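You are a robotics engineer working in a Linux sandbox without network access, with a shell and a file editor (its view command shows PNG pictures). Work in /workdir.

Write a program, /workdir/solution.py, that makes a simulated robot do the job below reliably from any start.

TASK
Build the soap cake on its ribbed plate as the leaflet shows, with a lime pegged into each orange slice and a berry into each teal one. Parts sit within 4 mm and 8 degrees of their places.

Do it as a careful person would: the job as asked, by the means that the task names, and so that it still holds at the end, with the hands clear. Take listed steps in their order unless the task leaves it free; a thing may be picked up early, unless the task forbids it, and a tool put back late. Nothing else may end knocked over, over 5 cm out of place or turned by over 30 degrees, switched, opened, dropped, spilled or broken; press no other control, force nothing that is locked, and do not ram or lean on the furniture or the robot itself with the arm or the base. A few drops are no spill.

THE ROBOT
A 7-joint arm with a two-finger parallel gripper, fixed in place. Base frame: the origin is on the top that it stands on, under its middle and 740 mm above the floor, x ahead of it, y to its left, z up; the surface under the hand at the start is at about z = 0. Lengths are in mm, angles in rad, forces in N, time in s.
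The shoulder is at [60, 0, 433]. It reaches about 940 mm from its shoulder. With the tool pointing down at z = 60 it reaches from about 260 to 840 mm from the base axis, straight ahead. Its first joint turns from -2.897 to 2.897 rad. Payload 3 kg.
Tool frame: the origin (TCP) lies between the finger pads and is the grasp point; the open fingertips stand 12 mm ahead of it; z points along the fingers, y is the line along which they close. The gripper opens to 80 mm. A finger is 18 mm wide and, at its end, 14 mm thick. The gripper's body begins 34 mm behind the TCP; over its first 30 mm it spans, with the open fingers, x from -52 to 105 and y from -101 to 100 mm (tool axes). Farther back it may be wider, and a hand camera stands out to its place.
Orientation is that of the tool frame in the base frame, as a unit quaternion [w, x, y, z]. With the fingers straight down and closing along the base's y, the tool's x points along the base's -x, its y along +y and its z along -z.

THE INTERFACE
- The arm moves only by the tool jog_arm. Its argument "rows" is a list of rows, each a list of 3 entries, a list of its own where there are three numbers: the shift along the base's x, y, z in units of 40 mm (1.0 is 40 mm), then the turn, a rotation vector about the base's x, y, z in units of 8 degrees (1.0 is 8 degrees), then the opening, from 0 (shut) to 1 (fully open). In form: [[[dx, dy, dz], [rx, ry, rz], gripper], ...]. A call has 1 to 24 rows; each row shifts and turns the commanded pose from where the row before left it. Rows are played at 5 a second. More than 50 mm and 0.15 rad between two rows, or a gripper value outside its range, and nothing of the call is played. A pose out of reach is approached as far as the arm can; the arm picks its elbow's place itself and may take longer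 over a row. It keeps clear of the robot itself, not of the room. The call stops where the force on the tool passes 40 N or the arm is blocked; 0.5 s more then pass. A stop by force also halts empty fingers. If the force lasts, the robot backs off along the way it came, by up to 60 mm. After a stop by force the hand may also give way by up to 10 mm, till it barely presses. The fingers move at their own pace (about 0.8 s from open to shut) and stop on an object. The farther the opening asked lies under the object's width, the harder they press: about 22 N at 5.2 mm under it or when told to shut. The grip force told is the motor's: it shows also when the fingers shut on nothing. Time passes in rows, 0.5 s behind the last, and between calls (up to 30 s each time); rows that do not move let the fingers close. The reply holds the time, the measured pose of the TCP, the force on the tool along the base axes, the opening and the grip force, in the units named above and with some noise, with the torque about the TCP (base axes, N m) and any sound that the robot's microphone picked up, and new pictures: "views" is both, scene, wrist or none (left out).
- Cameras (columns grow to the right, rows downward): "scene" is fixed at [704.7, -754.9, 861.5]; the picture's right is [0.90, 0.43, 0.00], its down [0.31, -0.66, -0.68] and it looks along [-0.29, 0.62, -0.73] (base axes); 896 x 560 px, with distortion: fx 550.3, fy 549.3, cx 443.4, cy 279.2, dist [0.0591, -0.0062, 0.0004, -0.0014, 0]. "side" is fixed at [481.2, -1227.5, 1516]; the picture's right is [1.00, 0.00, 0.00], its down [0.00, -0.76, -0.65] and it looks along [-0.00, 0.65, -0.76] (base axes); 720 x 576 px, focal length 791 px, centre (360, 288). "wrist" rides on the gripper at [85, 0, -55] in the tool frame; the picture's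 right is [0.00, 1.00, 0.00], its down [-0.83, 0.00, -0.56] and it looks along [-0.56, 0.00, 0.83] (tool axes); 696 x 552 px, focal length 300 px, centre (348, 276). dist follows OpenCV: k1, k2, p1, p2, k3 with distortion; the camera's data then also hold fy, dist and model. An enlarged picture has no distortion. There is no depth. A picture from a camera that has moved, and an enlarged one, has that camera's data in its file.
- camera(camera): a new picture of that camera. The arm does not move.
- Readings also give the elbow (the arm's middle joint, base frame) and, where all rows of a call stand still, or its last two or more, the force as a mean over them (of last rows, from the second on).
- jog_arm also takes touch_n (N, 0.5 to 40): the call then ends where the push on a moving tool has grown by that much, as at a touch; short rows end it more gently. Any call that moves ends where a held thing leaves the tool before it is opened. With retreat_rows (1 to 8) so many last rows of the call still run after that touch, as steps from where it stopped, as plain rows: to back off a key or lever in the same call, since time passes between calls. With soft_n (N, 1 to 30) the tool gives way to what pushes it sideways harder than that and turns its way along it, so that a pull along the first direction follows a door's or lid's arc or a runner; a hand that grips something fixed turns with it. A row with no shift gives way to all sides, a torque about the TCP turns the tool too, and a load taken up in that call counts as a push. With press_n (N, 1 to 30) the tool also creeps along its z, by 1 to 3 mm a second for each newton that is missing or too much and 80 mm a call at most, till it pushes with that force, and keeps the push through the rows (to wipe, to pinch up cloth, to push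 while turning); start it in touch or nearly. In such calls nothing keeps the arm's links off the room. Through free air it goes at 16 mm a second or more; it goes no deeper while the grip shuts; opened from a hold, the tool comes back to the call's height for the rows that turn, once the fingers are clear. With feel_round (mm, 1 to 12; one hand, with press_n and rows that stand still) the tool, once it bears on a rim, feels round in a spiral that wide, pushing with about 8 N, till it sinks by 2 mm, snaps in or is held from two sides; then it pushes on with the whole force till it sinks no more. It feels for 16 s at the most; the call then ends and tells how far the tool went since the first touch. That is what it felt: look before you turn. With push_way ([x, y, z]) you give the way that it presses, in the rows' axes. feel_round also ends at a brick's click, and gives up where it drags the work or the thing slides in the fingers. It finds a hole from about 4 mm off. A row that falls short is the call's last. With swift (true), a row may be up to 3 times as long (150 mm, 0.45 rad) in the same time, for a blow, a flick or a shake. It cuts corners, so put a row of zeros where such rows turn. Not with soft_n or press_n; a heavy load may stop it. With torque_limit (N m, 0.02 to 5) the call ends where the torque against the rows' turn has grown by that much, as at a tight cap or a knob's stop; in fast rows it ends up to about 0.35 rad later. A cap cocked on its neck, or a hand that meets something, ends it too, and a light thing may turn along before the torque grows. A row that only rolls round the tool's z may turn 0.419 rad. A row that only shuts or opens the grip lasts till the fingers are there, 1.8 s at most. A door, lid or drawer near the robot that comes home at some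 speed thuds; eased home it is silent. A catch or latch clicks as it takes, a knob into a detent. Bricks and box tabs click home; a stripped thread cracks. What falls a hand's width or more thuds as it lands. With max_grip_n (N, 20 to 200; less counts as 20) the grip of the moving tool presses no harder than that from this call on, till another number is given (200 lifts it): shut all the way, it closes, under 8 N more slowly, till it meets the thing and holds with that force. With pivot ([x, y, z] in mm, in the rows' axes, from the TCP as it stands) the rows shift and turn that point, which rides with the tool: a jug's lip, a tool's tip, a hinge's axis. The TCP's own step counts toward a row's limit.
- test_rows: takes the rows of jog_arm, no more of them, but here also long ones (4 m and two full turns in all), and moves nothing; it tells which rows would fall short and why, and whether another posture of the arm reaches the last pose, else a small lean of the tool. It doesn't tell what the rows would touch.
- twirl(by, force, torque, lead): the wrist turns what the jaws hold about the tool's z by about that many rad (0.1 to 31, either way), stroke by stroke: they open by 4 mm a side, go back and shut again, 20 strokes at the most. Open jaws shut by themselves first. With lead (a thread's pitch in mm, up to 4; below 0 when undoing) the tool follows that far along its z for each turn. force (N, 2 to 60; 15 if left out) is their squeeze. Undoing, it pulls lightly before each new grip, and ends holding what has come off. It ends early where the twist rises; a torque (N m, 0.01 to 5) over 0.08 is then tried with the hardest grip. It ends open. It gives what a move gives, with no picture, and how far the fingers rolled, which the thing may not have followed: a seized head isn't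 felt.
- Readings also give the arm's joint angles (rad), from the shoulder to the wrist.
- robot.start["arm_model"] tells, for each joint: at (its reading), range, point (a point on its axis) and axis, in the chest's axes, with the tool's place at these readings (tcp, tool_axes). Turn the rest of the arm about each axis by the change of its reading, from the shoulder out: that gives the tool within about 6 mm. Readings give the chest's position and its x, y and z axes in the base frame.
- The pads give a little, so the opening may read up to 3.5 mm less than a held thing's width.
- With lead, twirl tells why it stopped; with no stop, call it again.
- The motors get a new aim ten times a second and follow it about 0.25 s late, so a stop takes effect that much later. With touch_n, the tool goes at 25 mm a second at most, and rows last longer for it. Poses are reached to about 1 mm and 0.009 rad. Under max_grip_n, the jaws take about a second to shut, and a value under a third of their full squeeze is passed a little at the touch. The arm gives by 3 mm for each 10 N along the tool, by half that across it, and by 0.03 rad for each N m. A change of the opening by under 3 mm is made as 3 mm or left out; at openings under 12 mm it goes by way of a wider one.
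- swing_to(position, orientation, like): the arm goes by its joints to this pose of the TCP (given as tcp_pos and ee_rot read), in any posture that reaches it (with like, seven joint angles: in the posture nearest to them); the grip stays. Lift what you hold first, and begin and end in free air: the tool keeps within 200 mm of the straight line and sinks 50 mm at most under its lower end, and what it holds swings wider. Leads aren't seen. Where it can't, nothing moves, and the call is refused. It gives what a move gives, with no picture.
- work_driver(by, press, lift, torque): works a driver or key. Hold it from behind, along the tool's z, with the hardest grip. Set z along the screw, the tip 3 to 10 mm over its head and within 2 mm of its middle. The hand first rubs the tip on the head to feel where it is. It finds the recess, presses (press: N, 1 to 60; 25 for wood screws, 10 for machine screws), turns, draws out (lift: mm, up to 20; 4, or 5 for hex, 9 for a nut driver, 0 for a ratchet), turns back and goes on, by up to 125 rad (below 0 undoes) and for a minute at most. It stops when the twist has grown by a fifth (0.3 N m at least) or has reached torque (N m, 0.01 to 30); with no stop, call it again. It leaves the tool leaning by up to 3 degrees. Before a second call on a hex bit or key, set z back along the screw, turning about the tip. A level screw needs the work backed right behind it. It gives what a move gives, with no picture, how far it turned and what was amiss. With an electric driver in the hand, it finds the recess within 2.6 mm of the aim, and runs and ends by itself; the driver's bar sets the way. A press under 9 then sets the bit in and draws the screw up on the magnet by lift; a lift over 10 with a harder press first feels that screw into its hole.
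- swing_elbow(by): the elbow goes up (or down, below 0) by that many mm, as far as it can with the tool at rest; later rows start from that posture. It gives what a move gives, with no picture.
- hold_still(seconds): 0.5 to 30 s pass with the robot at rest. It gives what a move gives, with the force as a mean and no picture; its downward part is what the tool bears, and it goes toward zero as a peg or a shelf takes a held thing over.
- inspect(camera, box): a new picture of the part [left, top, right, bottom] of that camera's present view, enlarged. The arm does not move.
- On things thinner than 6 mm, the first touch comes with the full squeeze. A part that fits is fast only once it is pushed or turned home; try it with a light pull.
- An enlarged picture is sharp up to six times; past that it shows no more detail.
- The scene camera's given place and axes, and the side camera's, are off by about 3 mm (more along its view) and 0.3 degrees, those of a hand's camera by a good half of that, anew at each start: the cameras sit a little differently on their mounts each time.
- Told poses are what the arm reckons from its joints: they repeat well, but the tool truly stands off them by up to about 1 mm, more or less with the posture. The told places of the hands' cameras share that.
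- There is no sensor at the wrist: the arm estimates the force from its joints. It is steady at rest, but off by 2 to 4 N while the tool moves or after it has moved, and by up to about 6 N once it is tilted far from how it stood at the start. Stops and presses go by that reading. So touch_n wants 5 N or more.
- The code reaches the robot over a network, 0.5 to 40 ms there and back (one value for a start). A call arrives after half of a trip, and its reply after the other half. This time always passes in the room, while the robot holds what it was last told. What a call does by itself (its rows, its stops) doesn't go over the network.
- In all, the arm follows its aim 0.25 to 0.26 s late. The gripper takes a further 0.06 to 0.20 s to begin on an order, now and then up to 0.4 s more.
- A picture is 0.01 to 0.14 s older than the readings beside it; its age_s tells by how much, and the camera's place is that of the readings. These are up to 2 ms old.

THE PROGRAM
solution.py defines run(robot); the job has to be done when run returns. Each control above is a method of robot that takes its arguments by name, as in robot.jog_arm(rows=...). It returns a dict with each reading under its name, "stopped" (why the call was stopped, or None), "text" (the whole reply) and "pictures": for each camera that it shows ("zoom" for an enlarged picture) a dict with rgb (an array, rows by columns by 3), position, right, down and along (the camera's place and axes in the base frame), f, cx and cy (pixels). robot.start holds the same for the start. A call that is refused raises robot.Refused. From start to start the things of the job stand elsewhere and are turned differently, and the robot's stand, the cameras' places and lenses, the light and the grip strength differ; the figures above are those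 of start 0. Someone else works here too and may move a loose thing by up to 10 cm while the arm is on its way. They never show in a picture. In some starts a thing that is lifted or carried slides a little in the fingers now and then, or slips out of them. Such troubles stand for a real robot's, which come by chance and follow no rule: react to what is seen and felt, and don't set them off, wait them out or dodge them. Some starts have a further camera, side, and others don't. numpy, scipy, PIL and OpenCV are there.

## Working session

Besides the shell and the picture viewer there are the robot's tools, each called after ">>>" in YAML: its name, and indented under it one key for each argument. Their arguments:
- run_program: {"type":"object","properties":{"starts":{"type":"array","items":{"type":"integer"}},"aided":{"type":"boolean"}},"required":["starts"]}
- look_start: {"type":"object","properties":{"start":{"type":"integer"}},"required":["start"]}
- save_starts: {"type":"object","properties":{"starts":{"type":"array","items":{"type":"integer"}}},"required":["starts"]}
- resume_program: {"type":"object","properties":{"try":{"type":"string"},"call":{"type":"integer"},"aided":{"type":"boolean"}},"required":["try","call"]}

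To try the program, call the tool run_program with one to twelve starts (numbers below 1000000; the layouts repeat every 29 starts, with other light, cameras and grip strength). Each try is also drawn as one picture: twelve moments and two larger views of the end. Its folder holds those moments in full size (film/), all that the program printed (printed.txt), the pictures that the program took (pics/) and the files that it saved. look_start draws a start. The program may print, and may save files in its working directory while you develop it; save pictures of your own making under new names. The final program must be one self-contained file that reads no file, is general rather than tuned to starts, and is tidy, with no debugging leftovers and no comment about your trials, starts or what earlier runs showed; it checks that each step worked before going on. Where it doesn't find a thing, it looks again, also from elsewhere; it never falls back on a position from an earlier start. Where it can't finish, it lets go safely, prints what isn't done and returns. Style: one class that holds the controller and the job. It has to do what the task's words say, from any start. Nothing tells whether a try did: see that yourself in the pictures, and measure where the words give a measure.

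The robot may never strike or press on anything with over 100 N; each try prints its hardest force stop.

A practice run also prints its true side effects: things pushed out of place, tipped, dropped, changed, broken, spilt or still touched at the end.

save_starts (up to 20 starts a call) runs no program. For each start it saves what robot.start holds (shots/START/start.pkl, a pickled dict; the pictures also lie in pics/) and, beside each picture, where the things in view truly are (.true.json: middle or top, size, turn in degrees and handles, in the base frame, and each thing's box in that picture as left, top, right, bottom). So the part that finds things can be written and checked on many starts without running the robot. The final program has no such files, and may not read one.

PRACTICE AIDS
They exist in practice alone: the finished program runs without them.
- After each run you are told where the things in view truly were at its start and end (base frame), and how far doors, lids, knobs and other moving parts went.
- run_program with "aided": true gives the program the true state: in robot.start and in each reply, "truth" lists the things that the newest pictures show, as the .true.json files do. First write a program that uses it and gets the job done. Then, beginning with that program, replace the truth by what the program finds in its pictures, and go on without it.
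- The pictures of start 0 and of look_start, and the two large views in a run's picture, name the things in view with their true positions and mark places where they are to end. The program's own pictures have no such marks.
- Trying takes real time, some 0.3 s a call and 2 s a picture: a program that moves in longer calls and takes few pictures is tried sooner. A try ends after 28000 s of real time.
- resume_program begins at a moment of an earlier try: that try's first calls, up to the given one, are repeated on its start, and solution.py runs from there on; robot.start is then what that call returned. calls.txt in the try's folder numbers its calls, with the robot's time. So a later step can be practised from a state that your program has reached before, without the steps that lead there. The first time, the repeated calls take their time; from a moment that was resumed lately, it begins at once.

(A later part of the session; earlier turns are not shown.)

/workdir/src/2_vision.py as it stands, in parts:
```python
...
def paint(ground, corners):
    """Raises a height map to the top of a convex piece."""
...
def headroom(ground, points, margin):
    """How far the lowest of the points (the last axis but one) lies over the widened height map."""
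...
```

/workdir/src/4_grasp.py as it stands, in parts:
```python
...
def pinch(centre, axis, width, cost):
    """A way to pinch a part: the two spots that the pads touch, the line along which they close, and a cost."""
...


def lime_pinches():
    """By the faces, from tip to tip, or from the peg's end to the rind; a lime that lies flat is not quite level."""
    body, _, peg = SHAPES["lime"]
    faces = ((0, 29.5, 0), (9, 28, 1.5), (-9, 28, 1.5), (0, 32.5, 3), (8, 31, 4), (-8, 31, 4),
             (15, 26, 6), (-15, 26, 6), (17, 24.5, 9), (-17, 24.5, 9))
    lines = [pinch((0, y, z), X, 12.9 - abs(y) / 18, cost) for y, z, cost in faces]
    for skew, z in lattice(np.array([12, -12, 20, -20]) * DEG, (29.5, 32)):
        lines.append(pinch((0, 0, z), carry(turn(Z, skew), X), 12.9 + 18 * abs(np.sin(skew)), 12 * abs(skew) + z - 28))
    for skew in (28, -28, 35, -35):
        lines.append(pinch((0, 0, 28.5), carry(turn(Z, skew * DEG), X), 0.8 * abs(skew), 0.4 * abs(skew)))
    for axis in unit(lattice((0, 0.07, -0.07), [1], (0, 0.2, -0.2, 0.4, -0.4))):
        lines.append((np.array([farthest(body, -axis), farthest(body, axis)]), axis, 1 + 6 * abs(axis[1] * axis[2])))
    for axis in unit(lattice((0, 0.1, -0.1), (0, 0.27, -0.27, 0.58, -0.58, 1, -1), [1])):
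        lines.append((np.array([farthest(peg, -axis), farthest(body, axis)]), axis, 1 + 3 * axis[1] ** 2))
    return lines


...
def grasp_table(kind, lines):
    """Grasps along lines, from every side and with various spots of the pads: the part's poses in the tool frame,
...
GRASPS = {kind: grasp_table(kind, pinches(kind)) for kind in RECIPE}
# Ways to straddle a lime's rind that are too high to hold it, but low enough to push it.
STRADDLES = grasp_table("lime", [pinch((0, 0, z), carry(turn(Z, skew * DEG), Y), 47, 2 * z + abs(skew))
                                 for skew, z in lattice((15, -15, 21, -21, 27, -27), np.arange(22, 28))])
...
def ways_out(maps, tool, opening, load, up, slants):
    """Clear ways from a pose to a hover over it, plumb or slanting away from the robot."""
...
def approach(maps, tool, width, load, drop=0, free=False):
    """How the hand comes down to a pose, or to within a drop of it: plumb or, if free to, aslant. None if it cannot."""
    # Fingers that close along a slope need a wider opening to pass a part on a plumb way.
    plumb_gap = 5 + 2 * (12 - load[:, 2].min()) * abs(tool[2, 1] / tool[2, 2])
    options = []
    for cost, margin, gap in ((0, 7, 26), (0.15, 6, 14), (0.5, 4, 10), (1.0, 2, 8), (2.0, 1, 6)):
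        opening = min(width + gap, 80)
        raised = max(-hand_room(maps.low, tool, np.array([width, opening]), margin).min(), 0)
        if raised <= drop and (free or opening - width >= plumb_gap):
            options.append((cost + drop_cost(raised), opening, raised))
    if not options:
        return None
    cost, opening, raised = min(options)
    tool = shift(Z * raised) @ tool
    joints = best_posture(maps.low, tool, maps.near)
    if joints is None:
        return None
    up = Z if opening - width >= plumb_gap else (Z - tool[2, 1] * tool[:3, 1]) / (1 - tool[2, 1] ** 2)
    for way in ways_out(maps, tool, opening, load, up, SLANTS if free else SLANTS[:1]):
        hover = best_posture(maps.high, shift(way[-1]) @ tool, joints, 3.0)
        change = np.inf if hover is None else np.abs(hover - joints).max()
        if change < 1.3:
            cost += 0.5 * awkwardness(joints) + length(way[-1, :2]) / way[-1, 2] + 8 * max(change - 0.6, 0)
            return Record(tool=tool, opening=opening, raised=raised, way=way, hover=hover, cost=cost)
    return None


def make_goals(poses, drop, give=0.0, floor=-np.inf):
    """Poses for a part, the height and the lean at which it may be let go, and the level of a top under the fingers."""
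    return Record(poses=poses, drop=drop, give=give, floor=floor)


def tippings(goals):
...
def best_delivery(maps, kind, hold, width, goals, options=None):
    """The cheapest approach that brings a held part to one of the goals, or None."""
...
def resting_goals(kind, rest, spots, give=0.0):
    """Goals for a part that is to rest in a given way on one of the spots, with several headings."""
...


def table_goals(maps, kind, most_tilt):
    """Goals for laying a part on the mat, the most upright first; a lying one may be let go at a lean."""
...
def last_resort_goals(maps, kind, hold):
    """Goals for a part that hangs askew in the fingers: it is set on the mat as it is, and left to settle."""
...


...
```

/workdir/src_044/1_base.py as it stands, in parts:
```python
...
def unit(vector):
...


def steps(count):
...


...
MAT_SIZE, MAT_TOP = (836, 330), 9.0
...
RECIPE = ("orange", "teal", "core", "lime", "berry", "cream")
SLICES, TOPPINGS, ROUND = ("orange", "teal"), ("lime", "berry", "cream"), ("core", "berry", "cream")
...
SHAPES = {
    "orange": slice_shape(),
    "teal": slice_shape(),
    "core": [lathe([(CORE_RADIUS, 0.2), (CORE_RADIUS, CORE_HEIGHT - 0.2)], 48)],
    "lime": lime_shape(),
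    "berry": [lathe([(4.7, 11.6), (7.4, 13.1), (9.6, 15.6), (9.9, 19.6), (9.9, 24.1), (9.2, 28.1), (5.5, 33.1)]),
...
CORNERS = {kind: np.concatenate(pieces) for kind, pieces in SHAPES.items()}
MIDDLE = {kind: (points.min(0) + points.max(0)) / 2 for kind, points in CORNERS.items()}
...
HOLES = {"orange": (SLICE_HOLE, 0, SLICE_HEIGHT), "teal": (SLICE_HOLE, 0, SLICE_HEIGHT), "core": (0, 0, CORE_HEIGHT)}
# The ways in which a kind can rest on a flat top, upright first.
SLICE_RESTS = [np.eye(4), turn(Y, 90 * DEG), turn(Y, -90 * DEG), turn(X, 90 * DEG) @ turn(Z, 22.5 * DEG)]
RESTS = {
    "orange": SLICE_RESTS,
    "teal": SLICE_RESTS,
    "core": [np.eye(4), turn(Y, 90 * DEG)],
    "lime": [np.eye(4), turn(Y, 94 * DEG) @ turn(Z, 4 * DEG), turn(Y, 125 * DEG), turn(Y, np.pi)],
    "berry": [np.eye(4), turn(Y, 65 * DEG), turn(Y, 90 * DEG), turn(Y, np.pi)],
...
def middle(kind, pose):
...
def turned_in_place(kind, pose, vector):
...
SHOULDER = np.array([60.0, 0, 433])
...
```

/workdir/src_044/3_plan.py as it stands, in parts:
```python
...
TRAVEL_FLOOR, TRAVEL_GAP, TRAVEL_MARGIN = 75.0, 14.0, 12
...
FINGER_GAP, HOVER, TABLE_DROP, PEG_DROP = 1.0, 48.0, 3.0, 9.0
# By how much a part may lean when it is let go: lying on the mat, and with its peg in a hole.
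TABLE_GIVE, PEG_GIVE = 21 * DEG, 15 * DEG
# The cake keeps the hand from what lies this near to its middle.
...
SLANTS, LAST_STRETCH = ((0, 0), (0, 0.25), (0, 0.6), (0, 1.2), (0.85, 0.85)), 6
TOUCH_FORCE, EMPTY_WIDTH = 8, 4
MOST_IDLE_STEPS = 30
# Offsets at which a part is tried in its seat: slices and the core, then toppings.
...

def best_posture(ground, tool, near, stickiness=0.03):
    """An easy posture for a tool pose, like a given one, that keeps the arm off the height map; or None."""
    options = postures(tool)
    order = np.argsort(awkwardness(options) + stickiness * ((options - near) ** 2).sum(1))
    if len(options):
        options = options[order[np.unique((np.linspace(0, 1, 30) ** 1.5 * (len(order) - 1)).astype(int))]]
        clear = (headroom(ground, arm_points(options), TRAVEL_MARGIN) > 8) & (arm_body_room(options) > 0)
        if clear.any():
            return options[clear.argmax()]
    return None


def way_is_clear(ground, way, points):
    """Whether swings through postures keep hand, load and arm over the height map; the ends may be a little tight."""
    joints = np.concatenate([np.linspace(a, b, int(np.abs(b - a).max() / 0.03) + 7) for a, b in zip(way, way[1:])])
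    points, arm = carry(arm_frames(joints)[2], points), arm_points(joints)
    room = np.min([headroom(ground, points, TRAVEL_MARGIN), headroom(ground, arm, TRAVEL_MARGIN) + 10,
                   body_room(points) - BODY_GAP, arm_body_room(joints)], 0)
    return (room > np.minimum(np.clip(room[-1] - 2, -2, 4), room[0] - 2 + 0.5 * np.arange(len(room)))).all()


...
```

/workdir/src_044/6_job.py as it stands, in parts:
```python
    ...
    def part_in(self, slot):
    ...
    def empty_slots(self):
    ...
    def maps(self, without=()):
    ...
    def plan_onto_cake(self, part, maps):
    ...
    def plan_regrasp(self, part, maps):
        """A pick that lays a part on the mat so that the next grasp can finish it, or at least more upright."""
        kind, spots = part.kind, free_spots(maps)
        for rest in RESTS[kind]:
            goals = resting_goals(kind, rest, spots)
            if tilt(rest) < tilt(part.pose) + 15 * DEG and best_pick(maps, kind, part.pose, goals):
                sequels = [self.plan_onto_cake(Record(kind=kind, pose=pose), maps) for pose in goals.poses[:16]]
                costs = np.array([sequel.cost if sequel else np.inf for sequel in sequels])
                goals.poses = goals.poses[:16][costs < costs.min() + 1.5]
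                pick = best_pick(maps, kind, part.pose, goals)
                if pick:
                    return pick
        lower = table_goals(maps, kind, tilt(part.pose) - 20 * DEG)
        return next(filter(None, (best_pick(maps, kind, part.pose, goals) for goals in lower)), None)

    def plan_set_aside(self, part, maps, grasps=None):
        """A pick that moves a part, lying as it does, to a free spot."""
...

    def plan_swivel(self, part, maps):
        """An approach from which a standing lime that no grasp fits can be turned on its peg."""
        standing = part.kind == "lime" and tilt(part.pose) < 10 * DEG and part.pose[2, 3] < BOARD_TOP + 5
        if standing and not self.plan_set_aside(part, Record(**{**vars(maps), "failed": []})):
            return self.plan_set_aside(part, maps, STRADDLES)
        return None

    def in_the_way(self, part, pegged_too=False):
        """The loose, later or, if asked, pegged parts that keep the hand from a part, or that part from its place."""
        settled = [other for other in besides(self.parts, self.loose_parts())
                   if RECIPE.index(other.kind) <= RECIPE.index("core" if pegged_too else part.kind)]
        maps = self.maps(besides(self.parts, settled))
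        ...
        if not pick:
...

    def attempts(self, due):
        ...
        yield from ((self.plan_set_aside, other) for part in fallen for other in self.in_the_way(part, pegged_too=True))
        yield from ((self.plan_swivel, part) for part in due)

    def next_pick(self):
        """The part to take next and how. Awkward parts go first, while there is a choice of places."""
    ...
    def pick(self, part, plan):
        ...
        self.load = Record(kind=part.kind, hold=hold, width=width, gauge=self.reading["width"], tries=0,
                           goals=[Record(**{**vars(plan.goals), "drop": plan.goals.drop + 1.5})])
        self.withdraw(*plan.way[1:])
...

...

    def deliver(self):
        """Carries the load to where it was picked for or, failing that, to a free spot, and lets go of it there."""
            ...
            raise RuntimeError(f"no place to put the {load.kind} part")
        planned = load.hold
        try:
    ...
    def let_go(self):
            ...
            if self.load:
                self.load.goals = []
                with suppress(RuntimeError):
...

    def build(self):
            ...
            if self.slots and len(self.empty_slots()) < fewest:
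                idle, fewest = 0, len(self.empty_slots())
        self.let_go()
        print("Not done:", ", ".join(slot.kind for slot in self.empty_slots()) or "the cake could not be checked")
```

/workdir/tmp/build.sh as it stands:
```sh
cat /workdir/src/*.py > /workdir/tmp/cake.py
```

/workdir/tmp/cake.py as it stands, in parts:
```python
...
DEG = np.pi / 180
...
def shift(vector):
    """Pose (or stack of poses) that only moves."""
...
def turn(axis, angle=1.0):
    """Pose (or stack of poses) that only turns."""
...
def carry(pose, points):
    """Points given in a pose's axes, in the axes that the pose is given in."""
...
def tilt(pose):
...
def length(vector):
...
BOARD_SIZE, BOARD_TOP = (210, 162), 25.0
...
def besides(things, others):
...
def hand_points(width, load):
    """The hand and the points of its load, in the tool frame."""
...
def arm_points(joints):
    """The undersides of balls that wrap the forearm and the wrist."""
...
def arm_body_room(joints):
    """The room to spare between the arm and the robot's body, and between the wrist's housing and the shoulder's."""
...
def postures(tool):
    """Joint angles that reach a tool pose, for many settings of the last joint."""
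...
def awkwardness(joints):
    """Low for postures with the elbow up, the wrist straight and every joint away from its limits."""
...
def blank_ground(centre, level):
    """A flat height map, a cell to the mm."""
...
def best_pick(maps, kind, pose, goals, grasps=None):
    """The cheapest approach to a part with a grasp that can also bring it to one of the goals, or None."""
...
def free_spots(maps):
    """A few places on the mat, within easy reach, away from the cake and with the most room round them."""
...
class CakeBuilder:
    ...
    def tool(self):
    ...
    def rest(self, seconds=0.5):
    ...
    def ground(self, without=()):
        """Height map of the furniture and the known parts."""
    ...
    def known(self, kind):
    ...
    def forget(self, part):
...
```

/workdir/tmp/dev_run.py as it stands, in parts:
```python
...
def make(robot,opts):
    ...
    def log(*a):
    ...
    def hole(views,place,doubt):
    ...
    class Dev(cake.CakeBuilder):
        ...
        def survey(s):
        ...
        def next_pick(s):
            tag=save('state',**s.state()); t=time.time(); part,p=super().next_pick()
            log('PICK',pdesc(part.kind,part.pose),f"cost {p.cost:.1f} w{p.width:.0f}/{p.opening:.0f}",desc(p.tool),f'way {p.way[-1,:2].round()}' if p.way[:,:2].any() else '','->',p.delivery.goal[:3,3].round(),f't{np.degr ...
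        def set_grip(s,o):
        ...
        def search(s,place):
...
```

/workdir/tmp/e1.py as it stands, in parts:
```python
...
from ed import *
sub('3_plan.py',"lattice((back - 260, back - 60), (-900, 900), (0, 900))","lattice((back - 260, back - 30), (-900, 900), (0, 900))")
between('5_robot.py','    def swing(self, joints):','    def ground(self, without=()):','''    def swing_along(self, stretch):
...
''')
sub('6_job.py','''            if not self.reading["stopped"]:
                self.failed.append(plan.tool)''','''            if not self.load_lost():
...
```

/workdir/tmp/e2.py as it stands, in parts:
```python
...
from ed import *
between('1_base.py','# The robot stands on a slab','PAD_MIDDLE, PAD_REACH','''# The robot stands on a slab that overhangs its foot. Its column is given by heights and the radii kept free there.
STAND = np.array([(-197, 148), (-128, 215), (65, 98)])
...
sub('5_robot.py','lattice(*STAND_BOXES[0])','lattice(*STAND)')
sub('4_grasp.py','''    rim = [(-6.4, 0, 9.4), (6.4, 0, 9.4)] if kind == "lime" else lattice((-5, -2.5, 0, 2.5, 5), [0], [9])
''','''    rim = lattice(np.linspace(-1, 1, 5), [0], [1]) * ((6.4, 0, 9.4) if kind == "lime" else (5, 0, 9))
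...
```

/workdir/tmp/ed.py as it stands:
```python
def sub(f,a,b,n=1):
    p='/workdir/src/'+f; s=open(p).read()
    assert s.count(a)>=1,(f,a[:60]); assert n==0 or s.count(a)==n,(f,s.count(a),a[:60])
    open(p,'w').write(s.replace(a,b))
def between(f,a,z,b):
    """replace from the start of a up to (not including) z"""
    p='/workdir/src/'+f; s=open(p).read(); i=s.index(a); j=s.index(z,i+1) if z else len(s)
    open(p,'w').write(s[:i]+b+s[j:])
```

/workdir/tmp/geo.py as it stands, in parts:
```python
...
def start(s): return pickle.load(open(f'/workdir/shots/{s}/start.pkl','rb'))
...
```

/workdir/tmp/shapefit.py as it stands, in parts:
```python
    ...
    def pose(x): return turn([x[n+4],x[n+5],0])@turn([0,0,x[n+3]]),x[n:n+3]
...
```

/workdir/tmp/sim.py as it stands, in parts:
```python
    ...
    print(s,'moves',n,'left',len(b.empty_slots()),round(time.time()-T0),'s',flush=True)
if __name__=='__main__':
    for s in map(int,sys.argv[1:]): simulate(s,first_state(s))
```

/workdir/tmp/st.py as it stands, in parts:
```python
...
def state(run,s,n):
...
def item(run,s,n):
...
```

```bash
cd /workdir; python - <<'EOF'
import sys; sys.path.insert(0,'tmp')
from ed import *
# skewed pinches only as a last resort
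sub('4_grasp.py','''    for skew in (28, -28, 35, -35):
        lines.append(pinch((0, 0, 28.5), carry(turn(Z, skew * DEG), X), 0.8 * abs(skew), 0.4 * abs(skew)))
''','')
sub('4_grasp.py','''# Ways to straddle a lime's''','''# Pinches far askew to a lime's faces, which may squeeze it out instead of turning it square.
SKEW_GRASPS = grasp_table("lime", [pinch((0, 0, 28.5), carry(turn(Z, skew * DEG), X), 0.8 * abs(skew), 0.4 * abs(skew))
                                   for skew in (28, -28, 35, -35)])
# Ways to straddle a lime's''')
between('6_job.py','    def plan_swivel','    def in_the_way','''    def plan_rescue(self, part, maps):
        """For a standing lime that no sure grasp fits: a skew pinch, or an approach to turn it on its peg."""
        standing = part.kind == "lime" and tilt(part.pose) < 10 * DEG and part.pose[2, 3] < BOARD_TOP + 5
        if standing and not self.plan_set_aside(part, Record(**{**vars(maps), "failed": []})):
            return self.plan_set_aside(part, maps, SKEW_GRASPS) or self.plan_set_aside(part, maps, STRADDLES)
        return None

''')
sub('6_job.py','self.plan_swivel','self.plan_rescue')
# several postures
between('3_plan.py','def best_posture','def way_is_clear','''def clear_postures(ground, tool, near, stickiness=0.03):
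    """Some postures for a tool pose that keep the arm off the height map, the easiest and most like a given one first."""
    options = postures(tool)
    if not len(options):
        return options
    order = np.argsort(awkwardness(options) + stickiness * ((options - near) ** 2).sum(1))
    options = options[order[np.unique((np.linspace(0, 1, 30) ** 1.5 * (len(order) - 1)).astype(int))]]
    return options[(headroom(ground, arm_points(options), TRAVEL_MARGIN) > 8) & (arm_body_room(options) > 0)]


def best_posture(ground, tool, near, stickiness=0.03):
    return next(iter(clear_postures(ground, tool, near, stickiness)), None)


''')
between('4_grasp.py','''    joints = best_posture(maps.low, tool, maps.near)''','def make_goals','''    up = Z if opening - width >= plumb_gap else (Z - tool[2, 1] * tool[:3, 1]) / (1 - tool[2, 1] ** 2)
    lows = clear_postures(maps.low, tool, maps.near)[:13:6]
    for way in ways_out(maps, tool, opening, load, up, SLANTS if free else SLANTS[:1]) if len(lows) else ():
        for joints in lows:
            hover = best_posture(maps.high, shift(way[-1]) @ tool, joints, 3.0)
            if hover is None:
                break
            change = np.abs(hover - joints).max()
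            if change < 1.3:
                cost += 0.5 * awkwardness(joints) + length(way[-1, :2]) / way[-1, 2] + 8 * max(change - 0.6, 0)
                return Record(tool=tool, opening=opening, raised=raised, way=way, hover=hover, cost=cost)
    return None


''')
EOF
sh tmp/build.sh; python tmp/lint.py; cd tmp; cat > q51.py <<'EOF'
from st import *
from sim import desc
b=state('045',227,83); part,p=b.next_pick()
b.forget(part); b.reading['joint angles']=p.hover; maps=b.maps()
d=item('045',227,80); hold=np.linalg.inv(d.views[0].tool)@d.after
g=Record(**{**vars(p.goals),'drop':p.goals.drop+1.5})
t=g.poses[0]@np.linalg.inv(hold)
for j in clear_postures(maps.low,t,maps.near):
    h=best_posture(maps.high,shift(Z*63.8)@t,j,3.0); print(j,round(awkwardness(j),2),np.abs(h-j).max().round(2))
r=best_delivery(maps,'teal',hold,p.width,g); print(r and (r.cost,r.hover))
EOF
python q51.py
```

```text
unused ['run', '__init__']
long 830 122     """Some postures for a tool pose that keep the arm off t
1846 lines
[ 1.04  0.49 -0.22  2.79  1.89  0.45 -0.28] 2.88 1.54
[ 0.41  0.52  0.31  2.75  1.93  0.19 -0.47] 2.98 0.92
[ 0.28  0.55  0.41  2.73  1.97  0.12 -0.55] 3.18 0.79
[ 0.21  0.57  0.46  2.72  2.01  0.09 -0.6 ] 3.4 0.72
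[ 0.14  0.6   0.51  2.7   2.05  0.05 -0.68] 3.8 0.65
[-0.35  0.75  0.36  2.69 -2.09  0.03 -3.46] 4.27 0.5
[-0.28  0.74  0.32  2.66 -2.18 -0.01 -3.32] 5.19 0.42
[-1.47 -0.65  2.43  2.83  1.93  0.78 -0.13] 6.13 1.38
[-2.81 -0.53 -2.77  2.74  1.95  0.15 -0.51] 8.96 3.89
[ 2.81 -0.75 -2.8   2.68 -2.11  0.01 -3.42] 10.83 2.48
(np.float64(4.8029500061490635), array([ 0.14,  0.44, -0.01,  2.78, -2.02, -0.29, -3.36]))
```

```bash
cd /workdir; python - <<'EOF'
import sys; sys.path.insert(0,'tmp')
from ed import *
sub('4_grasp.py','[:13:6]','[:9:2]')
sub('3_plan.py','"""Some postures for a tool pose that keep the arm off the height map, the easiest and most like a given one first."""','"""Postures for a tool pose that keep the arm off the height map; easy ones that are like a given one first."""')
sub('6_job.py','''        lower = table_goals(maps, kind, tilt(part.pose) - 20 * DEG)
''','''        lower = list(table_goals(maps, kind, tilt(part.pose) - 20 * DEG))
        if kind in SLICES and abs(part.pose[2, 0]) > 0.9:
            # A slice that stands on an end is tipped onto a flank first.
            lower += [resting_goals(kind, flank, spots, FLANK_GIVE) for flank in FLANKS]
''')
sub('1_base.py','''SLICE_RESTS = [np.eye(4), turn(Y, 90 * DEG), turn(Y, -90 * DEG), turn(X, 90 * DEG) @ turn(Z, 22.5 * DEG)]''',
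'''FLANKS = [turn(X, side * 90 * DEG) @ turn(Z, side * 22.5 * DEG) for side in (1, -1)]
SLICE_RESTS = [np.eye(4), turn(Y, -90 * DEG), *FLANKS, turn(Y, 90 * DEG)]''')
sub('3_plan.py','''# By how much a part may lean when it is let go: lying on the mat, and with its peg in a hole.
TABLE_GIVE, PEG_GIVE = 21 * DEG, 15 * DEG''','''# By how much a part may lean when it is let go: lying on the mat, tipping onto a flank, and with its peg in a hole.
TABLE_GIVE, FLANK_GIVE, PEG_GIVE = 21 * DEG, 33 * DEG, 15 * DEG''')
sub('6_job.py','''                           goals=[Record(**{**vars(plan.goals), "drop": plan.goals.drop + 1.5})])''',
'''                           aim=plan.delivery.tool, goals=Record(**{**vars(plan.goals), "drop": plan.goals.drop + 1.5}))''')
between('6_job.py','''    def deliver(self):''','''        planned = load.hold''','''    def plan_delivery(self, maps):
        """An approach that brings the load to where it was picked for or, failing that, to a free spot."""
        load = self.load
        load.tries += 1
        if load.tries <= MOST_DELIVERIES:
            plan = best_delivery(maps, load.kind, load.hold, load.width, load.goals)
            if plan:
                return plan
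            self.failed.append(load.aim)
        for goals in chain(table_goals(maps, load.kind, np.pi), last_resort_goals(maps, load.kind, load.hold)):
            plan = best_delivery(maps, load.kind, load.hold, load.width, goals)
            if plan:
                return plan
        raise RuntimeError(f"no place to put the {load.kind} part")

    def deliver(self):
        """Carries the load to its place, lets go of it there and looks how it has come to rest."""
        load, maps = self.load, self.maps()
        plan = self.plan_delivery(maps)
''')
sub('6_job.py','self.load.goals = []','self.load.tries = MOST_DELIVERIES')
sub('3_plan.py','MOST_IDLE_STEPS = 30','MOST_IDLE_STEPS, MOST_DELIVERIES = 36, 3')
sub('6_job.py','''                idle, fewest = 0, len(self.empty_slots())
''','''                idle, fewest = 0, len(self.empty_slots())
            elif idle == MOST_IDLE_STEPS // 2:
                self.failed = []
''')
EOF
sh tmp/build.sh; python tmp/lint.py; cd tmp; cat > fuzz.py <<'EOF'
"""fuzz.py seed n kinds: one loose part in a random rest at a random place; everything earlier is on the cake"""
from st import *
from sim import desc
import time,re,os,copy
def first(run,s):
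    return state(run,s,min(int(os.path.basename(f)[:3]) for f in glob.glob(f'/workdir/runs/{run}_start{s}/dbg/*_state.pkl')))
def all_rests(k):
    r=list(RESTS[k])
    if k in HOLES: r.append(turn(Y,np.pi))
    return r
def settle(k,pose,floor=None):
    up=pose[2,:3]; c=np.concatenate([(r@turn(Z,steps(72 if k in ROUND else 2 if k=='lime' else 1)))[:,2,:3] for r in all_rests(k)])
    want=c[(c@up).argmax()]; ax=np.cross(want,up); pose=pose@turn(unit(ax),np.arcsin(min(length(ax),1)))
    if floor is not None: pose[2,3]+=floor-carry(pose,CORNERS[k])[:,2].min()
    return pose
def case(seed,kinds):
    rng=np.random.default_rng(seed); run,s=[('045',217),('045',220),('045',228),('044',207),('044',210),('045',227),('045',223)][rng.integers(7)]
    b=first(run,s); k=kinds[rng.integers(len(kinds))]; b.failed=[]; b.study=lambda spots:None
    order=RECIPE.index(k); b.parts=[p for p in b.parts if RECIPE.index(p.kind)>order and length((p.pose-b.plate)[:2,3])>125 and tilt(p.pose)<1]
    mine=[sl for sl in b.slots if sl.kind==k]; free=mine[rng.integers(len(mine))]
    b.parts+=[Record(kind=sl.kind,pose=sl.pose.copy()) for sl in b.slots if RECIPE.index(sl.kind)<=order and sl is not free]
    g=b.ground(); ri=rng.integers(len(all_rests(k))); rest=all_rests(k)[ri]
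    if k in ROUND: rest=rest@turn(Z,rng.random()*6.3)
    if k=='lime': rest=rest@turn(Z,np.pi*rng.integers(2))
    while True:
        p=carry(b.mat,np.r_[(rng.random(2)-.5)*(np.array(MAT_SIZE)-60),0])
        pose=settle(k,shift(p)@turn(Z,rng.random()*6.3)@rest@shift(-MIDDLE[k]),MAT_TOP); pts=carry(pose,CORNERS[k])
        if headroom(g,pts,4)>-.5 and 230<length(p[:2]-SHOULDER[:2])<800 and length(p-b.plate[:3,3])>125: break
    if k in ROUND and tilt(pose)>.2:
        rolls=pose@turn(Z,steps(360)); pose=rolls[rolls[:,2,0].argmin()]
    b.parts.append(Record(kind=k,pose=pose)); return b,k,free,rng,f'{seed} L{s%29} {k} rest{ri} {middle(k,pose).round()} r{length(p-b.plate[:3,3]):.0f}'
def play(b,k,free,rng,most=7):
    out=[]
    for n in range(most):
        try: part,p=b.next_pick()
        except RuntimeError as e: return False,out+['NOGRASP']
        b.forget(part); d=p.delivery; on=length((d.goal-b.plate)[:2,3])<70
        pose=settle(part.kind,d.goal,None if on else MAT_TOP)
        if not on:
            pose=turned_in_place(part.kind,pose,Z*rng.normal()*.1)
            if part.kind in ROUND and tilt(pose)>.2:
                rolls=pose@turn(Z,steps(360)); pose=rolls[rolls[:,2,0].argmin()]
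        out.append(f"{part.kind[:2]} t{np.degrees(tilt(part.pose)):.0f} c{p.cost:.0f} w{p.width:.0f}>{'cake' if on else 'mat'}")
        b.parts.append(Record(kind=part.kind,pose=pose)); b.reading['joint angles']=d.hover
        if b.part_in(free): return True,out
    return False,out
if __name__=='__main__':
    s0,n=map(int,sys.argv[1:3]); kinds=sys.argv[3:]; ok=0
    for seed in range(s0,s0+n):
        b,k,free,rng,name=case(seed,kinds); t=time.time(); good,out=play(b,k,free,rng); ok+=good
        if not good or len(out)>3: print('ok  ' if good else 'FAIL',name,out,f'{time.time()-t:.0f}s',flush=True)
    print(kinds,ok,'of',n)
EOF
export OMP_NUM_THREADS=1 OPENBLAS_NUM_THREADS=1; (timeout 550 python fuzz.py 0 60 orange teal > f1.txt 2>&1 &  timeout 550 python fuzz.py 100 40 core cream > f2.txt 2>&1; wait); cat f1.txt f2.txt
```

```text
unused ['run', '__init__']
1861 lines
FAIL 12 L7 orange rest5 [ 431. -278.   29.] r166 ['te t0 c1 w53>mat', 'co t0 c0 w54>mat', 'co t0 c0 w54>mat', 'co t0 c0 w54>mat', 'co t0 c0 w54>mat', 'co t0 c0 w54>mat', 'co t0 c0 w54>mat'] 42s
FAIL 126 L25 core rest0 [-213. -100.   38.] r373 ['NOGRASP'] 5s
['core', 'cream'] 39 of 40
```

```bash
cd /workdir; python - <<'EOF'
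import sys; sys.path.insert(0,'tmp')
from ed import *
between('6_job.py','''        pick = not pegged_too and self.plan_onto_cake''','''        return [other for other in besides(self.parts, settled + [part])''','''        direct = not pegged_too and self.plan_onto_cake(part, maps)
        pick = direct or self.plan_set_aside(part, maps)
        if not pick:
            return []
        load, void = carry(pick.hold, CORNERS[part.kind]), blank_ground(part.pose[:3, 3], -1000)
        points = np.concatenate([carry(end.tool, hand_points(end.opening, np.r_[load, (load + load.mean(0)) / 2]))
                                 for end in ((pick, pick.delivery) if direct else (pick,))])
''')
EOF
sh tmp/build.sh; cd tmp; export OMP_NUM_THREADS=1 OPENBLAS_NUM_THREADS=1; (python fuzz.py 12 70 orange teal > f1.txt 2>&1 &  python fuzz.py 200 70 lime berry > f2.txt 2>&1; wait); cat f1.txt f2.txt
```

```text
Still running in the background as job /tmp/bash_jobs.1000/7fde48f7bbb0 (pid 8574).
```

```bash
cd /workdir/tmp; cat f1.txt f2.txt
```

```text
ok   12 L7 orange rest5 [ 431. -278.   29.] r166 ['te t0 c1 w53>mat', 'or t180 c0 w53>mat', 'or t180 c4 w59>mat', 'or t90 c4 w59>cake'] 30s
FAIL 23 L14 teal rest3 [756. 183.  28.] r307 ['te t90 c0 w40>mat', 'te t90 c0 w40>mat', 'te t90 c0 w40>mat', 'te t90 c0 w40>mat', 'te t90 c0 w40>mat', 'te t90 c0 w40>mat', 'te t90 c0 w40>mat'] 469s
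['lime', 'berry'] 70 of 70
```

```bash
cd /workdir/tmp; kill -- -$(cat /tmp/bash_jobs.1000/7fde48f7bbb0/pid); cat > q52.py <<'EOF'
from fuzz import *
b,k,free,rng,name=case(23,['orange','teal']); part=b.parts[-1]; maps=b.maps([part]); spots=free_spots(maps); print(spots)
for ri,rest in enumerate(all_rests(k)):
  for h in (0,2):
    pose=settle(k,shift(spots[0])@turn(Z,h)@rest@shift(-MIDDLE[k]),MAT_TOP); row=[]
    for r2 in RESTS[k]:
        t=time.time(); p=best_pick(maps,k,pose,resting_goals(k,r2,spots)); row.append((p and f'{p.cost:.1f} w{p.width:.0f}',round(time.time()-t)))
    t=time.time(); p=b.plan_onto_cake(Record(kind=k,pose=pose),maps)
    print(ri,h,pose[2,:3],row,'cake',p and round(p.cost,1),round(time.time()-t),flush=True)
EOF
OMP_NUM_THREADS=1 python q52.py
```

```text
[[570. 286.   9.]
 [625. 241.   9.]
 [670. 176.   9.]]
0 0 [0. 0. 1.] [('0.0 w53', 1), ('3.6 w59', 0), (None, 8), (None, 6), ('4.9 w59', 1)] cake 1.1 1
0 2 [0. 0. 1.] [('0.0 w53', 0), ('3.6 w59', 0), (None, 2), (None, 5), ('4.9 w59', 1)] cake 0.9 1
1 0 [1. 0. 0.] [('3.7 w59', 0), ('0.3 w40', 0), ('1.8 w40', 0), ('1.9 w40', 0), (None, 0)] cake None 5
1 2 [1. 0. 0.] [('3.7 w59', 0), ('0.3 w40', 0), ('1.9 w40', 0), ('1.8 w40', 0), (None, 0)] cake None 4
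2 0 [0.38 0.92 0.  ] [(None, 0), ('1.8 w40', 0), ('0.4 w40', 0), (None, 0), ('5.4 w40', 1)] cake None 0
2 2 [0.38 0.92 0.  ] [(None, 0), ('1.9 w40', 0), ('0.5 w40', 0), (None, 0), ('5.9 w40', 0)] cake None 0
3 0 [ 0.38 -0.92  0.  ] [(None, 0), ('1.8 w40', 0), (None, 0), ('0.4 w40', 0), ('5.4 w40', 1)] cake None 0
3 2 [ 0.38 -0.92  0.  ] [(None, 0), ('1.9 w40', 0), (None, 0), ('0.5 w40', 0), ('5.9 w40', 0)] cake None 0
4 0 [-1.  0.  0.] [(None, 0), (None, 0), ('4.9 w40', 0), ('7.1 w40', 0), ('0.3 w40', 0)] cake None 0
4 2 [-1.  0.  0.] [(None, 0), (None, 0), (None, 0), ('7.1 w40', 0), ('0.3 w40', 0)] cake None 0
5 0 [-0.  0. -1.] [(None, 0), ('3.8 w59', 0), (None, 4), (None, 2), ('5.4 w59', 0)] cake None 0
5 2 [-0.  0. -1.] [(None, 0), ('3.6 w59', 0), (None, 1), (None, 1), ('5.5 w59', 0)] cake None 0
```

```bash
cd /workdir; python - <<'EOF'
import sys; sys.path.insert(0,'tmp')
from ed import *
between('6_job.py','''        if kind in SLICES and abs(part.pose[2, 0]) > 0.9:''','''        return next(filter(None, (best_pick(maps, kind, part.pose, goals) for goals in lower''','''        if kind in SLICES and tilt(part.pose) > 60 * DEG:
            # A slice on its side is rolled toward its narrow end, from where it can be set upright.
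            lower += [resting_goals(kind, rest, spots, TABLE_GIVE * (rest[2, 0] < 0.9))
                      for rest in RESTS[kind][1:] if rest[2, 0] > part.pose[2, 0] + 0.3]
''')
sub('1_base.py','''FLANKS = [turn(X, side * 90 * DEG) @ turn(Z, side * 22.5 * DEG) for side in (1, -1)]
SLICE_RESTS = [np.eye(4), turn(Y, -90 * DEG), *FLANKS, turn(Y, 90 * DEG)]''','''SLICE_RESTS = [np.eye(4), turn(Y, -90 * DEG), turn(X, 90 * DEG) @ turn(Z, 22.5 * DEG),
               turn(X, -90 * DEG) @ turn(Z, -22.5 * DEG), turn(Y, 90 * DEG)]''')
sub('3_plan.py','''# By how much a part may lean when it is let go: lying on the mat, tipping onto a flank, and with its peg in a hole.
TABLE_GIVE, FLANK_GIVE, PEG_GIVE = 21 * DEG, 33 * DEG, 15 * DEG''','''# By how much a part may lean when it is let go: lying on the mat, and with its peg in a hole.
TABLE_GIVE, PEG_GIVE = 21 * DEG, 15 * DEG''')
EOF
sh tmp/build.sh; python tmp/lint.py; cat tmp/wrap_run.py; cat tmp/dev_near.py; cat > tmp/dev_tip.py <<'EOF'
"""lays an orange slice (or the core) down in an awkward way first, then lets the program right it"""
import sys,os,re; sys.path.insert(0,'/workdir/tmp')
import dev_run,numpy as np
def run(robot):
    s=int(re.search(r'start(\d+)',os.getcwd())[1]); mode=s%4
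    def prepare(b,c,log):
        b.survey(); k='core' if mode==3 else 'orange'
        rests={0:[c.RESTS[k][-1]],1:[c.RESTS[k][1],c.turn(c.Y,np.pi)],2:[c.RESTS[k][-1]],3:[c.RESTS[k][1]]}[mode]
        part=min(b.known(k),key=lambda p:c.tilt(p.pose)*1000+c.length(p.pose[:2,3]))
        for rest in rests:
            maps=b.maps([part]); plan=c.best_pick(maps,k,part.pose,c.resting_goals(k,rest,c.free_spots(maps)))
            if not plan:
                b.pick(part,b.plan_set_aside(part,maps)); b.deliver(); part=b.parts[-1]
                maps=b.maps([part]); plan=c.best_pick(maps,k,part.pose,c.resting_goals(k,rest,c.free_spots(maps)))
            log('PREP'); b.pick(part,plan); b.deliver(); part=b.parts[-1]
        others=[p for p in b.known(k) if p is not part]
        for p in others:
            b.forget(p)
            for piece in c.SHAPES[k]: c.paint(b.furniture,c.carry(p.pose,piece))
        keep=[sl for sl in b.slots if sl.kind==k][:1]
        for p in c.besides(b.parts,[part]):
            for piece in c.SHAPES[p.kind]: c.paint(b.furniture,c.carry(p.pose,piece))
        b.parts=[part]; b.slots=keep
    dev_run.run(robot,prepare=prepare,limit=900)
EOF
cat > solution.py <<'EOF'
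import sys; sys.path.insert(0,'/workdir/tmp')
from dev_tip import run
EOF
```

```text
unused ['run', '__init__']
1863 lines
import sys; sys.path.insert(0,'/workdir/tmp')
from dev_run import run
"""probe: survey, then only set aside the toppings near the stand"""
import sys; sys.path.insert(0,'/workdir/tmp')
import dev_run
def near(b,cake): return [p for p in b.parts if p.kind=='lime' and cake.middle(p.kind,p.pose)[0]<200 and -110<cake.middle(p.kind,p.pose)[1]<100]
def prepare(b,cake,log):
    def attempts(due):
        for p in near(b,cake):
            yield b.plan_set_aside,p
            yield from ((b.plan_set_aside,o) for o in b.in_the_way(p))
            yield b.plan_swivel,p
    b.attempts=attempts; b.cake=cake
    orig=cake.CakeBuilder.next_pick
    def next_pick(s):
        for planner,part in attempts([]):
            plan=planner(part,s.maps([part]))
            if plan: return part,plan
        due=near(s,cake); s.failed,s.parts=[],cake.besides(s.parts,due); s.study([cake.Record(kind='lime',place=cake.middle('lime',p.pose),views=[]) for p in due]); raise RuntimeError('no grasp')
    cake.CakeBuilder.next_pick=next_pick
def run(robot):
    dev_run.run(robot,prepare=prepare,limit=1200,until=lambda s:s.slots and s.searches+(not s.missing('lime')) and not s.load and not near(s,s.cake))
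```

>>> run_program:
  starts: [215,216,217,218,220]

```text
start 215: the program ran to its end; ended at 223 s after 203 calls; force stops 0; side effects: none; picture: runs/046_start215/film.png
truly, at the start (base frame, mm): lemongrass soap slice middle [568.0, 190.0, 29.0], turned 117.0 degrees; pegged soap lime middle [179.0, -38.0, 25.0], turned 162.0 degrees; mint soap slice middle [347.0, 247.0, 20.0], turned 132.0 degrees; soap berry middle [174.0, -157.0, 18.0], turned -47.0 degrees; lemongrass soap slice middle [732.0, 181.0, 29.0], turned 135.0 degrees; pegged soap lime middle [224.0, 5.0, 25.0], turned 106.0 degrees; mint soap slice middle [426.0, 322.0, 20.0], turned -25.0 degrees; soap berry middle [403.0, -26.0, 26.0], turned 90.0 degrees; lemongrass soap slice middle [663.0, 225.0, 29.0], turned 35.0 degrees; pegged soap lime middle [379.0, -141.0, 29.0], turned 74.0 degrees; mint soap slice middle [662.0, 103.0, 29.0], turned 49.0 degrees; soap berry middle [250.0, -204.0, 26.0], turned -64.0 degrees; lemongrass soap slice middle [600.0, 2.0, 29.0], turned 70.0 degrees; pegged soap lime middle [438.0, -49.0, 16.0], turned -154.0 degrees; mint soap slice middle [805.0, 360.0, 26.0], turned 59.0 degrees; soap berry middle [507.0, -67.0, 26.0], turned -103.0 degrees
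truly, at the end (base frame, mm): lemongrass soap slice middle [568.0, 190.0, 29.0], turned 117.0 degrees; pegged soap lime middle [179.0, -38.0, 25.0], turned 162.0 degrees; mint soap slice middle [347.0, 247.0, 20.0], turned 132.0 degrees; soap berry middle [174.0, -157.0, 18.0], turned -47.0 degrees; lemongrass soap slice middle [732.0, 181.0, 29.0], turned 135.0 degrees; pegged soap lime middle [224.0, 5.0, 25.0], turned 106.0 degrees; mint soap slice middle [426.0, 322.0, 20.0], turned -25.0 degrees; soap berry middle [403.0, -26.0, 26.0], turned 90.0 degrees; lemongrass soap slice middle [663.0, 225.0, 29.0], turned 35.0 degrees; pegged soap lime middle [379.0, -141.0, 29.0], turned 74.0 degrees; mint soap slice middle [662.0, 103.0, 29.0], turned 49.0 degrees; soap berry middle [250.0, -204.0, 26.0], turned -64.0 degrees; lemongrass soap slice middle [600.0, 2.0, 29.0], turned 70.0 degrees; pegged soap lime middle [438.0, -49.0, 16.0], turned -154.0 degrees; mint soap slice middle [805.0, 360.0, 26.0], turned 59.0 degrees; soap berry middle [507.0, -67.0, 26.0], turned -103.0 degrees
447MB 253s 0 setbacks; The cake is complete.

start 216: the program ran to its end; ended at 372 s after 300 calls; force stops 0; side effects: none; picture: runs/046_start216/film.png
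truly, at the start (base frame, mm): lemongrass soap slice middle [697.0, 410.0, 29.0], turned 158.0 degrees; pegged soap lime middle [180.0, 6.0, 16.0], turned 85.0 degrees; mint soap slice middle [383.0, 323.0, 20.0], turned -37.0 degrees; soap berry middle [173.0, -116.0, 26.0], turned 163.0 degrees; lemongrass soap slice middle [741.0, 307.0, 29.0], turned -63.0 degrees; pegged soap lime middle [251.0, 26.0, 25.0], turned -22.0 degrees; mint soap slice middle [569.0, 319.0, 29.0], turned 134.0 degrees; soap berry middle [366.0, -48.0, 30.0], turned -135.0 degrees; lemongrass soap slice middle [846.0, 219.0, 29.0], turned -49.0 degrees; pegged soap lime middle [439.0, -37.0, 16.0], turned 115.0 degrees; mint soap slice middle [512.0, -71.0, 29.0], turned 137.0 degrees; soap berry middle [320.0, -215.0, 26.0], turned 161.0 degrees; lemongrass soap slice middle [692.0, 69.0, 29.0], turned -81.0 degrees; pegged soap lime middle [574.0, -44.0, 25.0], turned -139.0 degrees; mint soap slice middle [667.0, 246.0, 29.0], turned 135.0 degrees; soap berry middle [442.0, -137.0, 26.0], turned -64.0 degrees
truly, at the end (base frame, mm): lemongrass soap slice middle [697.0, 410.0, 29.0], turned 158.0 degrees; pegged soap lime middle [180.0, 6.0, 16.0], turned 85.0 degrees; mint soap slice middle [383.0, 323.0, 20.0], turned -37.0 degrees; soap berry middle [173.0, -116.0, 26.0], turned 163.0 degrees; lemongrass soap slice middle [741.0, 307.0, 29.0], turned -63.0 degrees; pegged soap lime middle [251.0, 26.0, 25.0], turned -22.0 degrees; mint soap slice middle [569.0, 319.0, 29.0], turned 134.0 degrees; soap berry middle [366.0, -48.0, 30.0], turned -135.0 degrees; lemongrass soap slice middle [846.0, 219.0, 29.0], turned -49.0 degrees; pegged soap lime middle [439.0, -37.0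, 16.0], turned 115.0 degrees; mint soap slice middle [512.0, -71.0, 29.0], turned 137.0 degrees; soap berry middle [320.0, -215.0, 26.0], turned 161.0 degrees; lemongrass soap slice middle [504.0, 126.0, 45.0], turned 45.0 degrees; pegged soap lime middle [574.0, -44.0, 25.0], turned -139.0 degrees; mint soap slice middle [667.0, 246.0, 29.0], turned 135.0 degrees; soap berry middle [442.0, -137.0, 26.0], turned -64.0 degrees
459MB 391s 1 setbacks; The cake is complete.

start 217: the program ran to its end; ended at 196 s after 177 calls; force stops 0; side effects: none; picture: runs/046_start217/film.png
truly, at the start (base frame, mm): lemongrass soap slice middle [624.0, 304.0, 29.0], turned -141.0 degrees; pegged soap lime middle [196.0, -121.0, 25.0], turned 77.0 degrees; mint soap slice middle [671.0, 406.0, 29.0], turned -62.0 degrees; soap berry middle [344.0, 163.0, 17.0], turned 126.0 degrees; lemongrass soap slice middle [768.0, 152.0, 29.0], turned 23.0 degrees; pegged soap lime middle [260.0, 102.0, 16.0], turned 40.0 degrees; mint soap slice middle [390.0, 302.0, 20.0], turned 47.0 degrees; soap berry middle [549.0, -110.0, 26.0], turned -76.0 degrees; lemongrass soap slice middle [730.0, 309.0, 29.0], turned 135.0 degrees; pegged soap lime middle [473.0, -144.0, 25.0], turned 113.0 degrees; mint soap slice middle [638.0, 44.0, 29.0], turned -15.0 degrees; soap berry middle [395.0, -217.0, 26.0], turned 88.0 degrees; lemongrass soap slice middle [603.0, 182.0, 29.0], turned 135.0 degrees; pegged soap lime middle [516.0, -51.0, 25.0], turned 25.0 degrees; mint soap slice middle [667.0, 246.0, 29.0], turned 135.0 degrees; soap berry middle [463.0, -94.0, 26.0], turned 59.0 degrees
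truly, at the end (base frame, mm): lemongrass soap slice middle [624.0, 304.0, 29.0], turned -141.0 degrees; pegged soap lime middle [196.0, -121.0, 25.0], turned 77.0 degrees; mint soap slice middle [671.0, 406.0, 29.0], turned -62.0 degrees; soap berry middle [344.0, 163.0, 17.0], turned 126.0 degrees; lemongrass soap slice middle [768.0, 152.0, 29.0], turned 23.0 degrees; pegged soap lime middle [260.0, 102.0, 16.0], turned 40.0 degrees; mint soap slice middle [390.0, 302.0, 20.0], turned 47.0 degrees; soap berry middle [549.0, -110.0, 26.0], turned -76.0 degrees; lemongrass soap slice middle [730.0, 309.0, 29.0], turned 135.0 degrees; pegged soap lime middle [473.0, -144.0, 25.0], turned 113.0 degrees; mint soap slice middle [638.0, 44.0, 29.0], turned -15.0 degrees; soap berry middle [395.0, -217.0, 26.0], turned 88.0 degrees; lemongrass soap slice middle [512.0, 222.0, 29.0], turned 142.0 degrees; pegged soap lime middle [516.0, -51.0, 25.0], turned 25.0 degrees; mint soap slice middle [667.0, 246.0, 29.0], turned 135.0 degrees; soap berry middle [463.0, -94.0, 26.0], turned 59.0 degrees
/tmp/dev_tip.py", line 15, in prepare
    log('PREP'); b.pick(part,plan); b.deliver(); part=b.parts[-1]
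                 ~~~~~~^^^^^^^^^^^
  File "cake_used.py", line 1662, in pick
    self.give_up(part, plan)
    ~~~~~~~~~~~~^^^^^^^^^^^^
  File "cake_used.py", line 1642, in give_up
    raise RuntimeError(f"the fingers missed the {part.kind} part")
RuntimeError: the fingers missed the orange part

364MB 210s -1 setbacks;

start 218: the program ran to its end; ended at 419 s after 344 calls; force stops 0; side effects: none; picture: runs/046_start218/film.png
truly, at the start (base frame, mm): lemongrass soap slice middle [486.0, 403.0, 20.0], turned -26.0 degrees; pegged soap lime middle [322.0, 152.0, 16.0], turned -37.0 degrees; mint soap slice middle [421.0, 253.0, 24.0], turned 3.0 degrees; soap berry middle [235.0, 61.0, 17.0], turned 129.0 degrees; lemongrass soap slice middle [810.0, 121.0, 29.0], turned -131.0 degrees; pegged soap lime middle [280.0, 83.0, 16.0], turned 73.0 degrees; mint soap slice middle [627.0, 369.0, 29.0], turned -132.0 degrees; soap berry middle [464.0, -22.0, 18.0], turned -62.0 degrees; lemongrass soap slice middle [730.0, 309.0, 29.0], turned 135.0 degrees; pegged soap lime middle [564.0, -51.0, 25.0], turned 103.0 degrees; mint soap slice middle [673.0, 75.0, 29.0], turned 113.0 degrees; soap berry middle [269.0, -202.0, 26.0], turned -46.0 degrees; lemongrass soap slice middle [603.0, 182.0, 29.0], turned 135.0 degrees; pegged soap lime middle [517.0, -115.0, 25.0], turned -156.0 degrees; mint soap slice middle [667.0, 246.0, 29.0], turned 135.0 degrees; soap berry middle [450.0, -175.0, 26.0], turned 55.0 degrees
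truly, at the end (base frame, mm): lemongrass soap slice middle [486.0, 403.0, 20.0], turned -26.0 degrees; pegged soap lime middle [322.0, 152.0, 16.0], turned -37.0 degrees; mint soap slice middle [421.0, 253.0, 24.0], turned 3.0 degrees; soap berry middle [235.0, 61.0, 17.0], turned 129.0 degrees; lemongrass soap slice middle [810.0, 121.0, 29.0], turned -131.0 degrees; pegged soap lime middle [280.0, 83.0, 16.0], turned 73.0 degrees; mint soap slice middle [627.0, 369.0, 29.0], turned -132.0 degrees; soap berry middle [464.0, -22.0, 18.0], turned -62.0 degrees; lemongrass soap slice middle [730.0, 309.0, 29.0], turned 135.0 degrees; pegged soap lime middle [564.0, -51.0, 25.0], turned 103.0 degrees; mint soap slice middle [673.0, 75.0, 29.0], turned 113.0 degrees; soap berry middle [269.0, -202.0, 26.0], turned -46.0 degrees; lemongrass soap slice middle [504.0, 125.0, 45.0], turned 45.0 degrees; pegged soap lime middle [517.0, -115.0, 25.0], turned -156.0 degrees; mint soap slice middle [667.0, 246.0, 29.0], turned 135.0 degrees; soap berry middle [450.0, -175.0, 26.0], turned 55.0 degrees
457MB 432s 2 setbacks; The cake is complete.

start 220: the program ran to its end; ended at 146 s after 162 calls; force stops 0; side effects: none; picture: runs/046_start220/film.png
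truly, at the start (base frame, mm): lemongrass soap slice middle [168.0, 364.0, 29.0], turned 23.0 degrees; pegged soap lime middle [179.0, -117.0, 25.0], turned 37.0 degrees; mint soap slice middle [84.0, 537.0, 20.0], turned -138.0 degrees; soap berry middle [235.0, 64.0, 26.0], turned 116.0 degrees; lemongrass soap slice middle [389.0, 445.0, 29.0], turned -180.0 degrees; pegged soap lime middle [284.0, -149.0, 25.0], turned -83.0 degrees; mint soap slice middle [277.0, 563.0, 29.0], turned -126.0 degrees; soap berry middle [410.0, 284.0, 26.0], turned -85.0 degrees; lemongrass soap slice middle [488.0, 448.0, 29.0], turned -172.0 degrees; pegged soap lime middle [345.0, 77.0, 16.0], turned 1.0 degrees; mint soap slice middle [437.0, 361.0, 29.0], turned -150.0 degrees; soap berry middle [354.0, -162.0, 26.0], turned 89.0 degrees; lemongrass soap slice middle [297.0, 355.0, 29.0], turned -180.0 degrees; pegged soap lime middle [452.0, 112.0, 25.0], turned -99.0 degrees; mint soap slice middle [306.0, 462.0, 29.0], turned 140.0 degrees; soap berry middle [423.0, 204.0, 26.0], turned 119.0 degrees
truly, at the end (base frame, mm): lemongrass soap slice middle [168.0, 364.0, 29.0], turned 23.0 degrees; pegged soap lime middle [179.0, -117.0, 25.0], turned 37.0 degrees; mint soap slice middle [84.0, 537.0, 20.0], turned -138.0 degrees; soap berry middle [235.0, 64.0, 26.0], turned 116.0 degrees; lemongrass soap slice middle [389.0, 445.0, 29.0], turned -180.0 degrees; pegged soap lime middle [284.0, -149.0, 25.0], turned -83.0 degrees; mint soap slice middle [277.0, 563.0, 29.0], turned -126.0 degrees; soap berry middle [410.0, 284.0, 26.0], turned -85.0 degrees; lemongrass soap slice middle [488.0, 448.0, 29.0], turned -172.0 degrees; pegged soap lime middle [345.0,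 77.0, 16.0], turned 1.0 degrees; mint soap slice middle [437.0, 361.0, 29.0], turned -150.0 degrees; soap berry middle [354.0, -162.0, 26.0], turned 89.0 degrees; lemongrass soap slice middle [297.0, 355.0, 29.0], turned -180.0 degrees; pegged soap lime middle [452.0, 112.0, 25.0], turned -99.0 degrees; mint soap slice middle [306.0, 462.0, 29.0], turned 140.0 degrees; soap berry middle [423.0, 204.0, 26.0], turned 119.0 degrees
e 1656, in pick
    self.reach_for(part, plan)
    ~~~~~~~~~~~~~~^^^^^^^^^^^^
  File "cake_used.py", line 1620, in reach_for
    self.hover(plan)
    ~~~~~~~~~~^^^^^^
  File "cake_used.py", line 1611, in hover
    self.travel(plan.hover)
    ~~~~~~~~~~~^^^^^^^^^^^^
  File "cake_used.py", line 1302, in travel
    raise RuntimeError("no clear way for the arm")
RuntimeError: no clear way for the arm

347MB 168s -1 setbacks;
```

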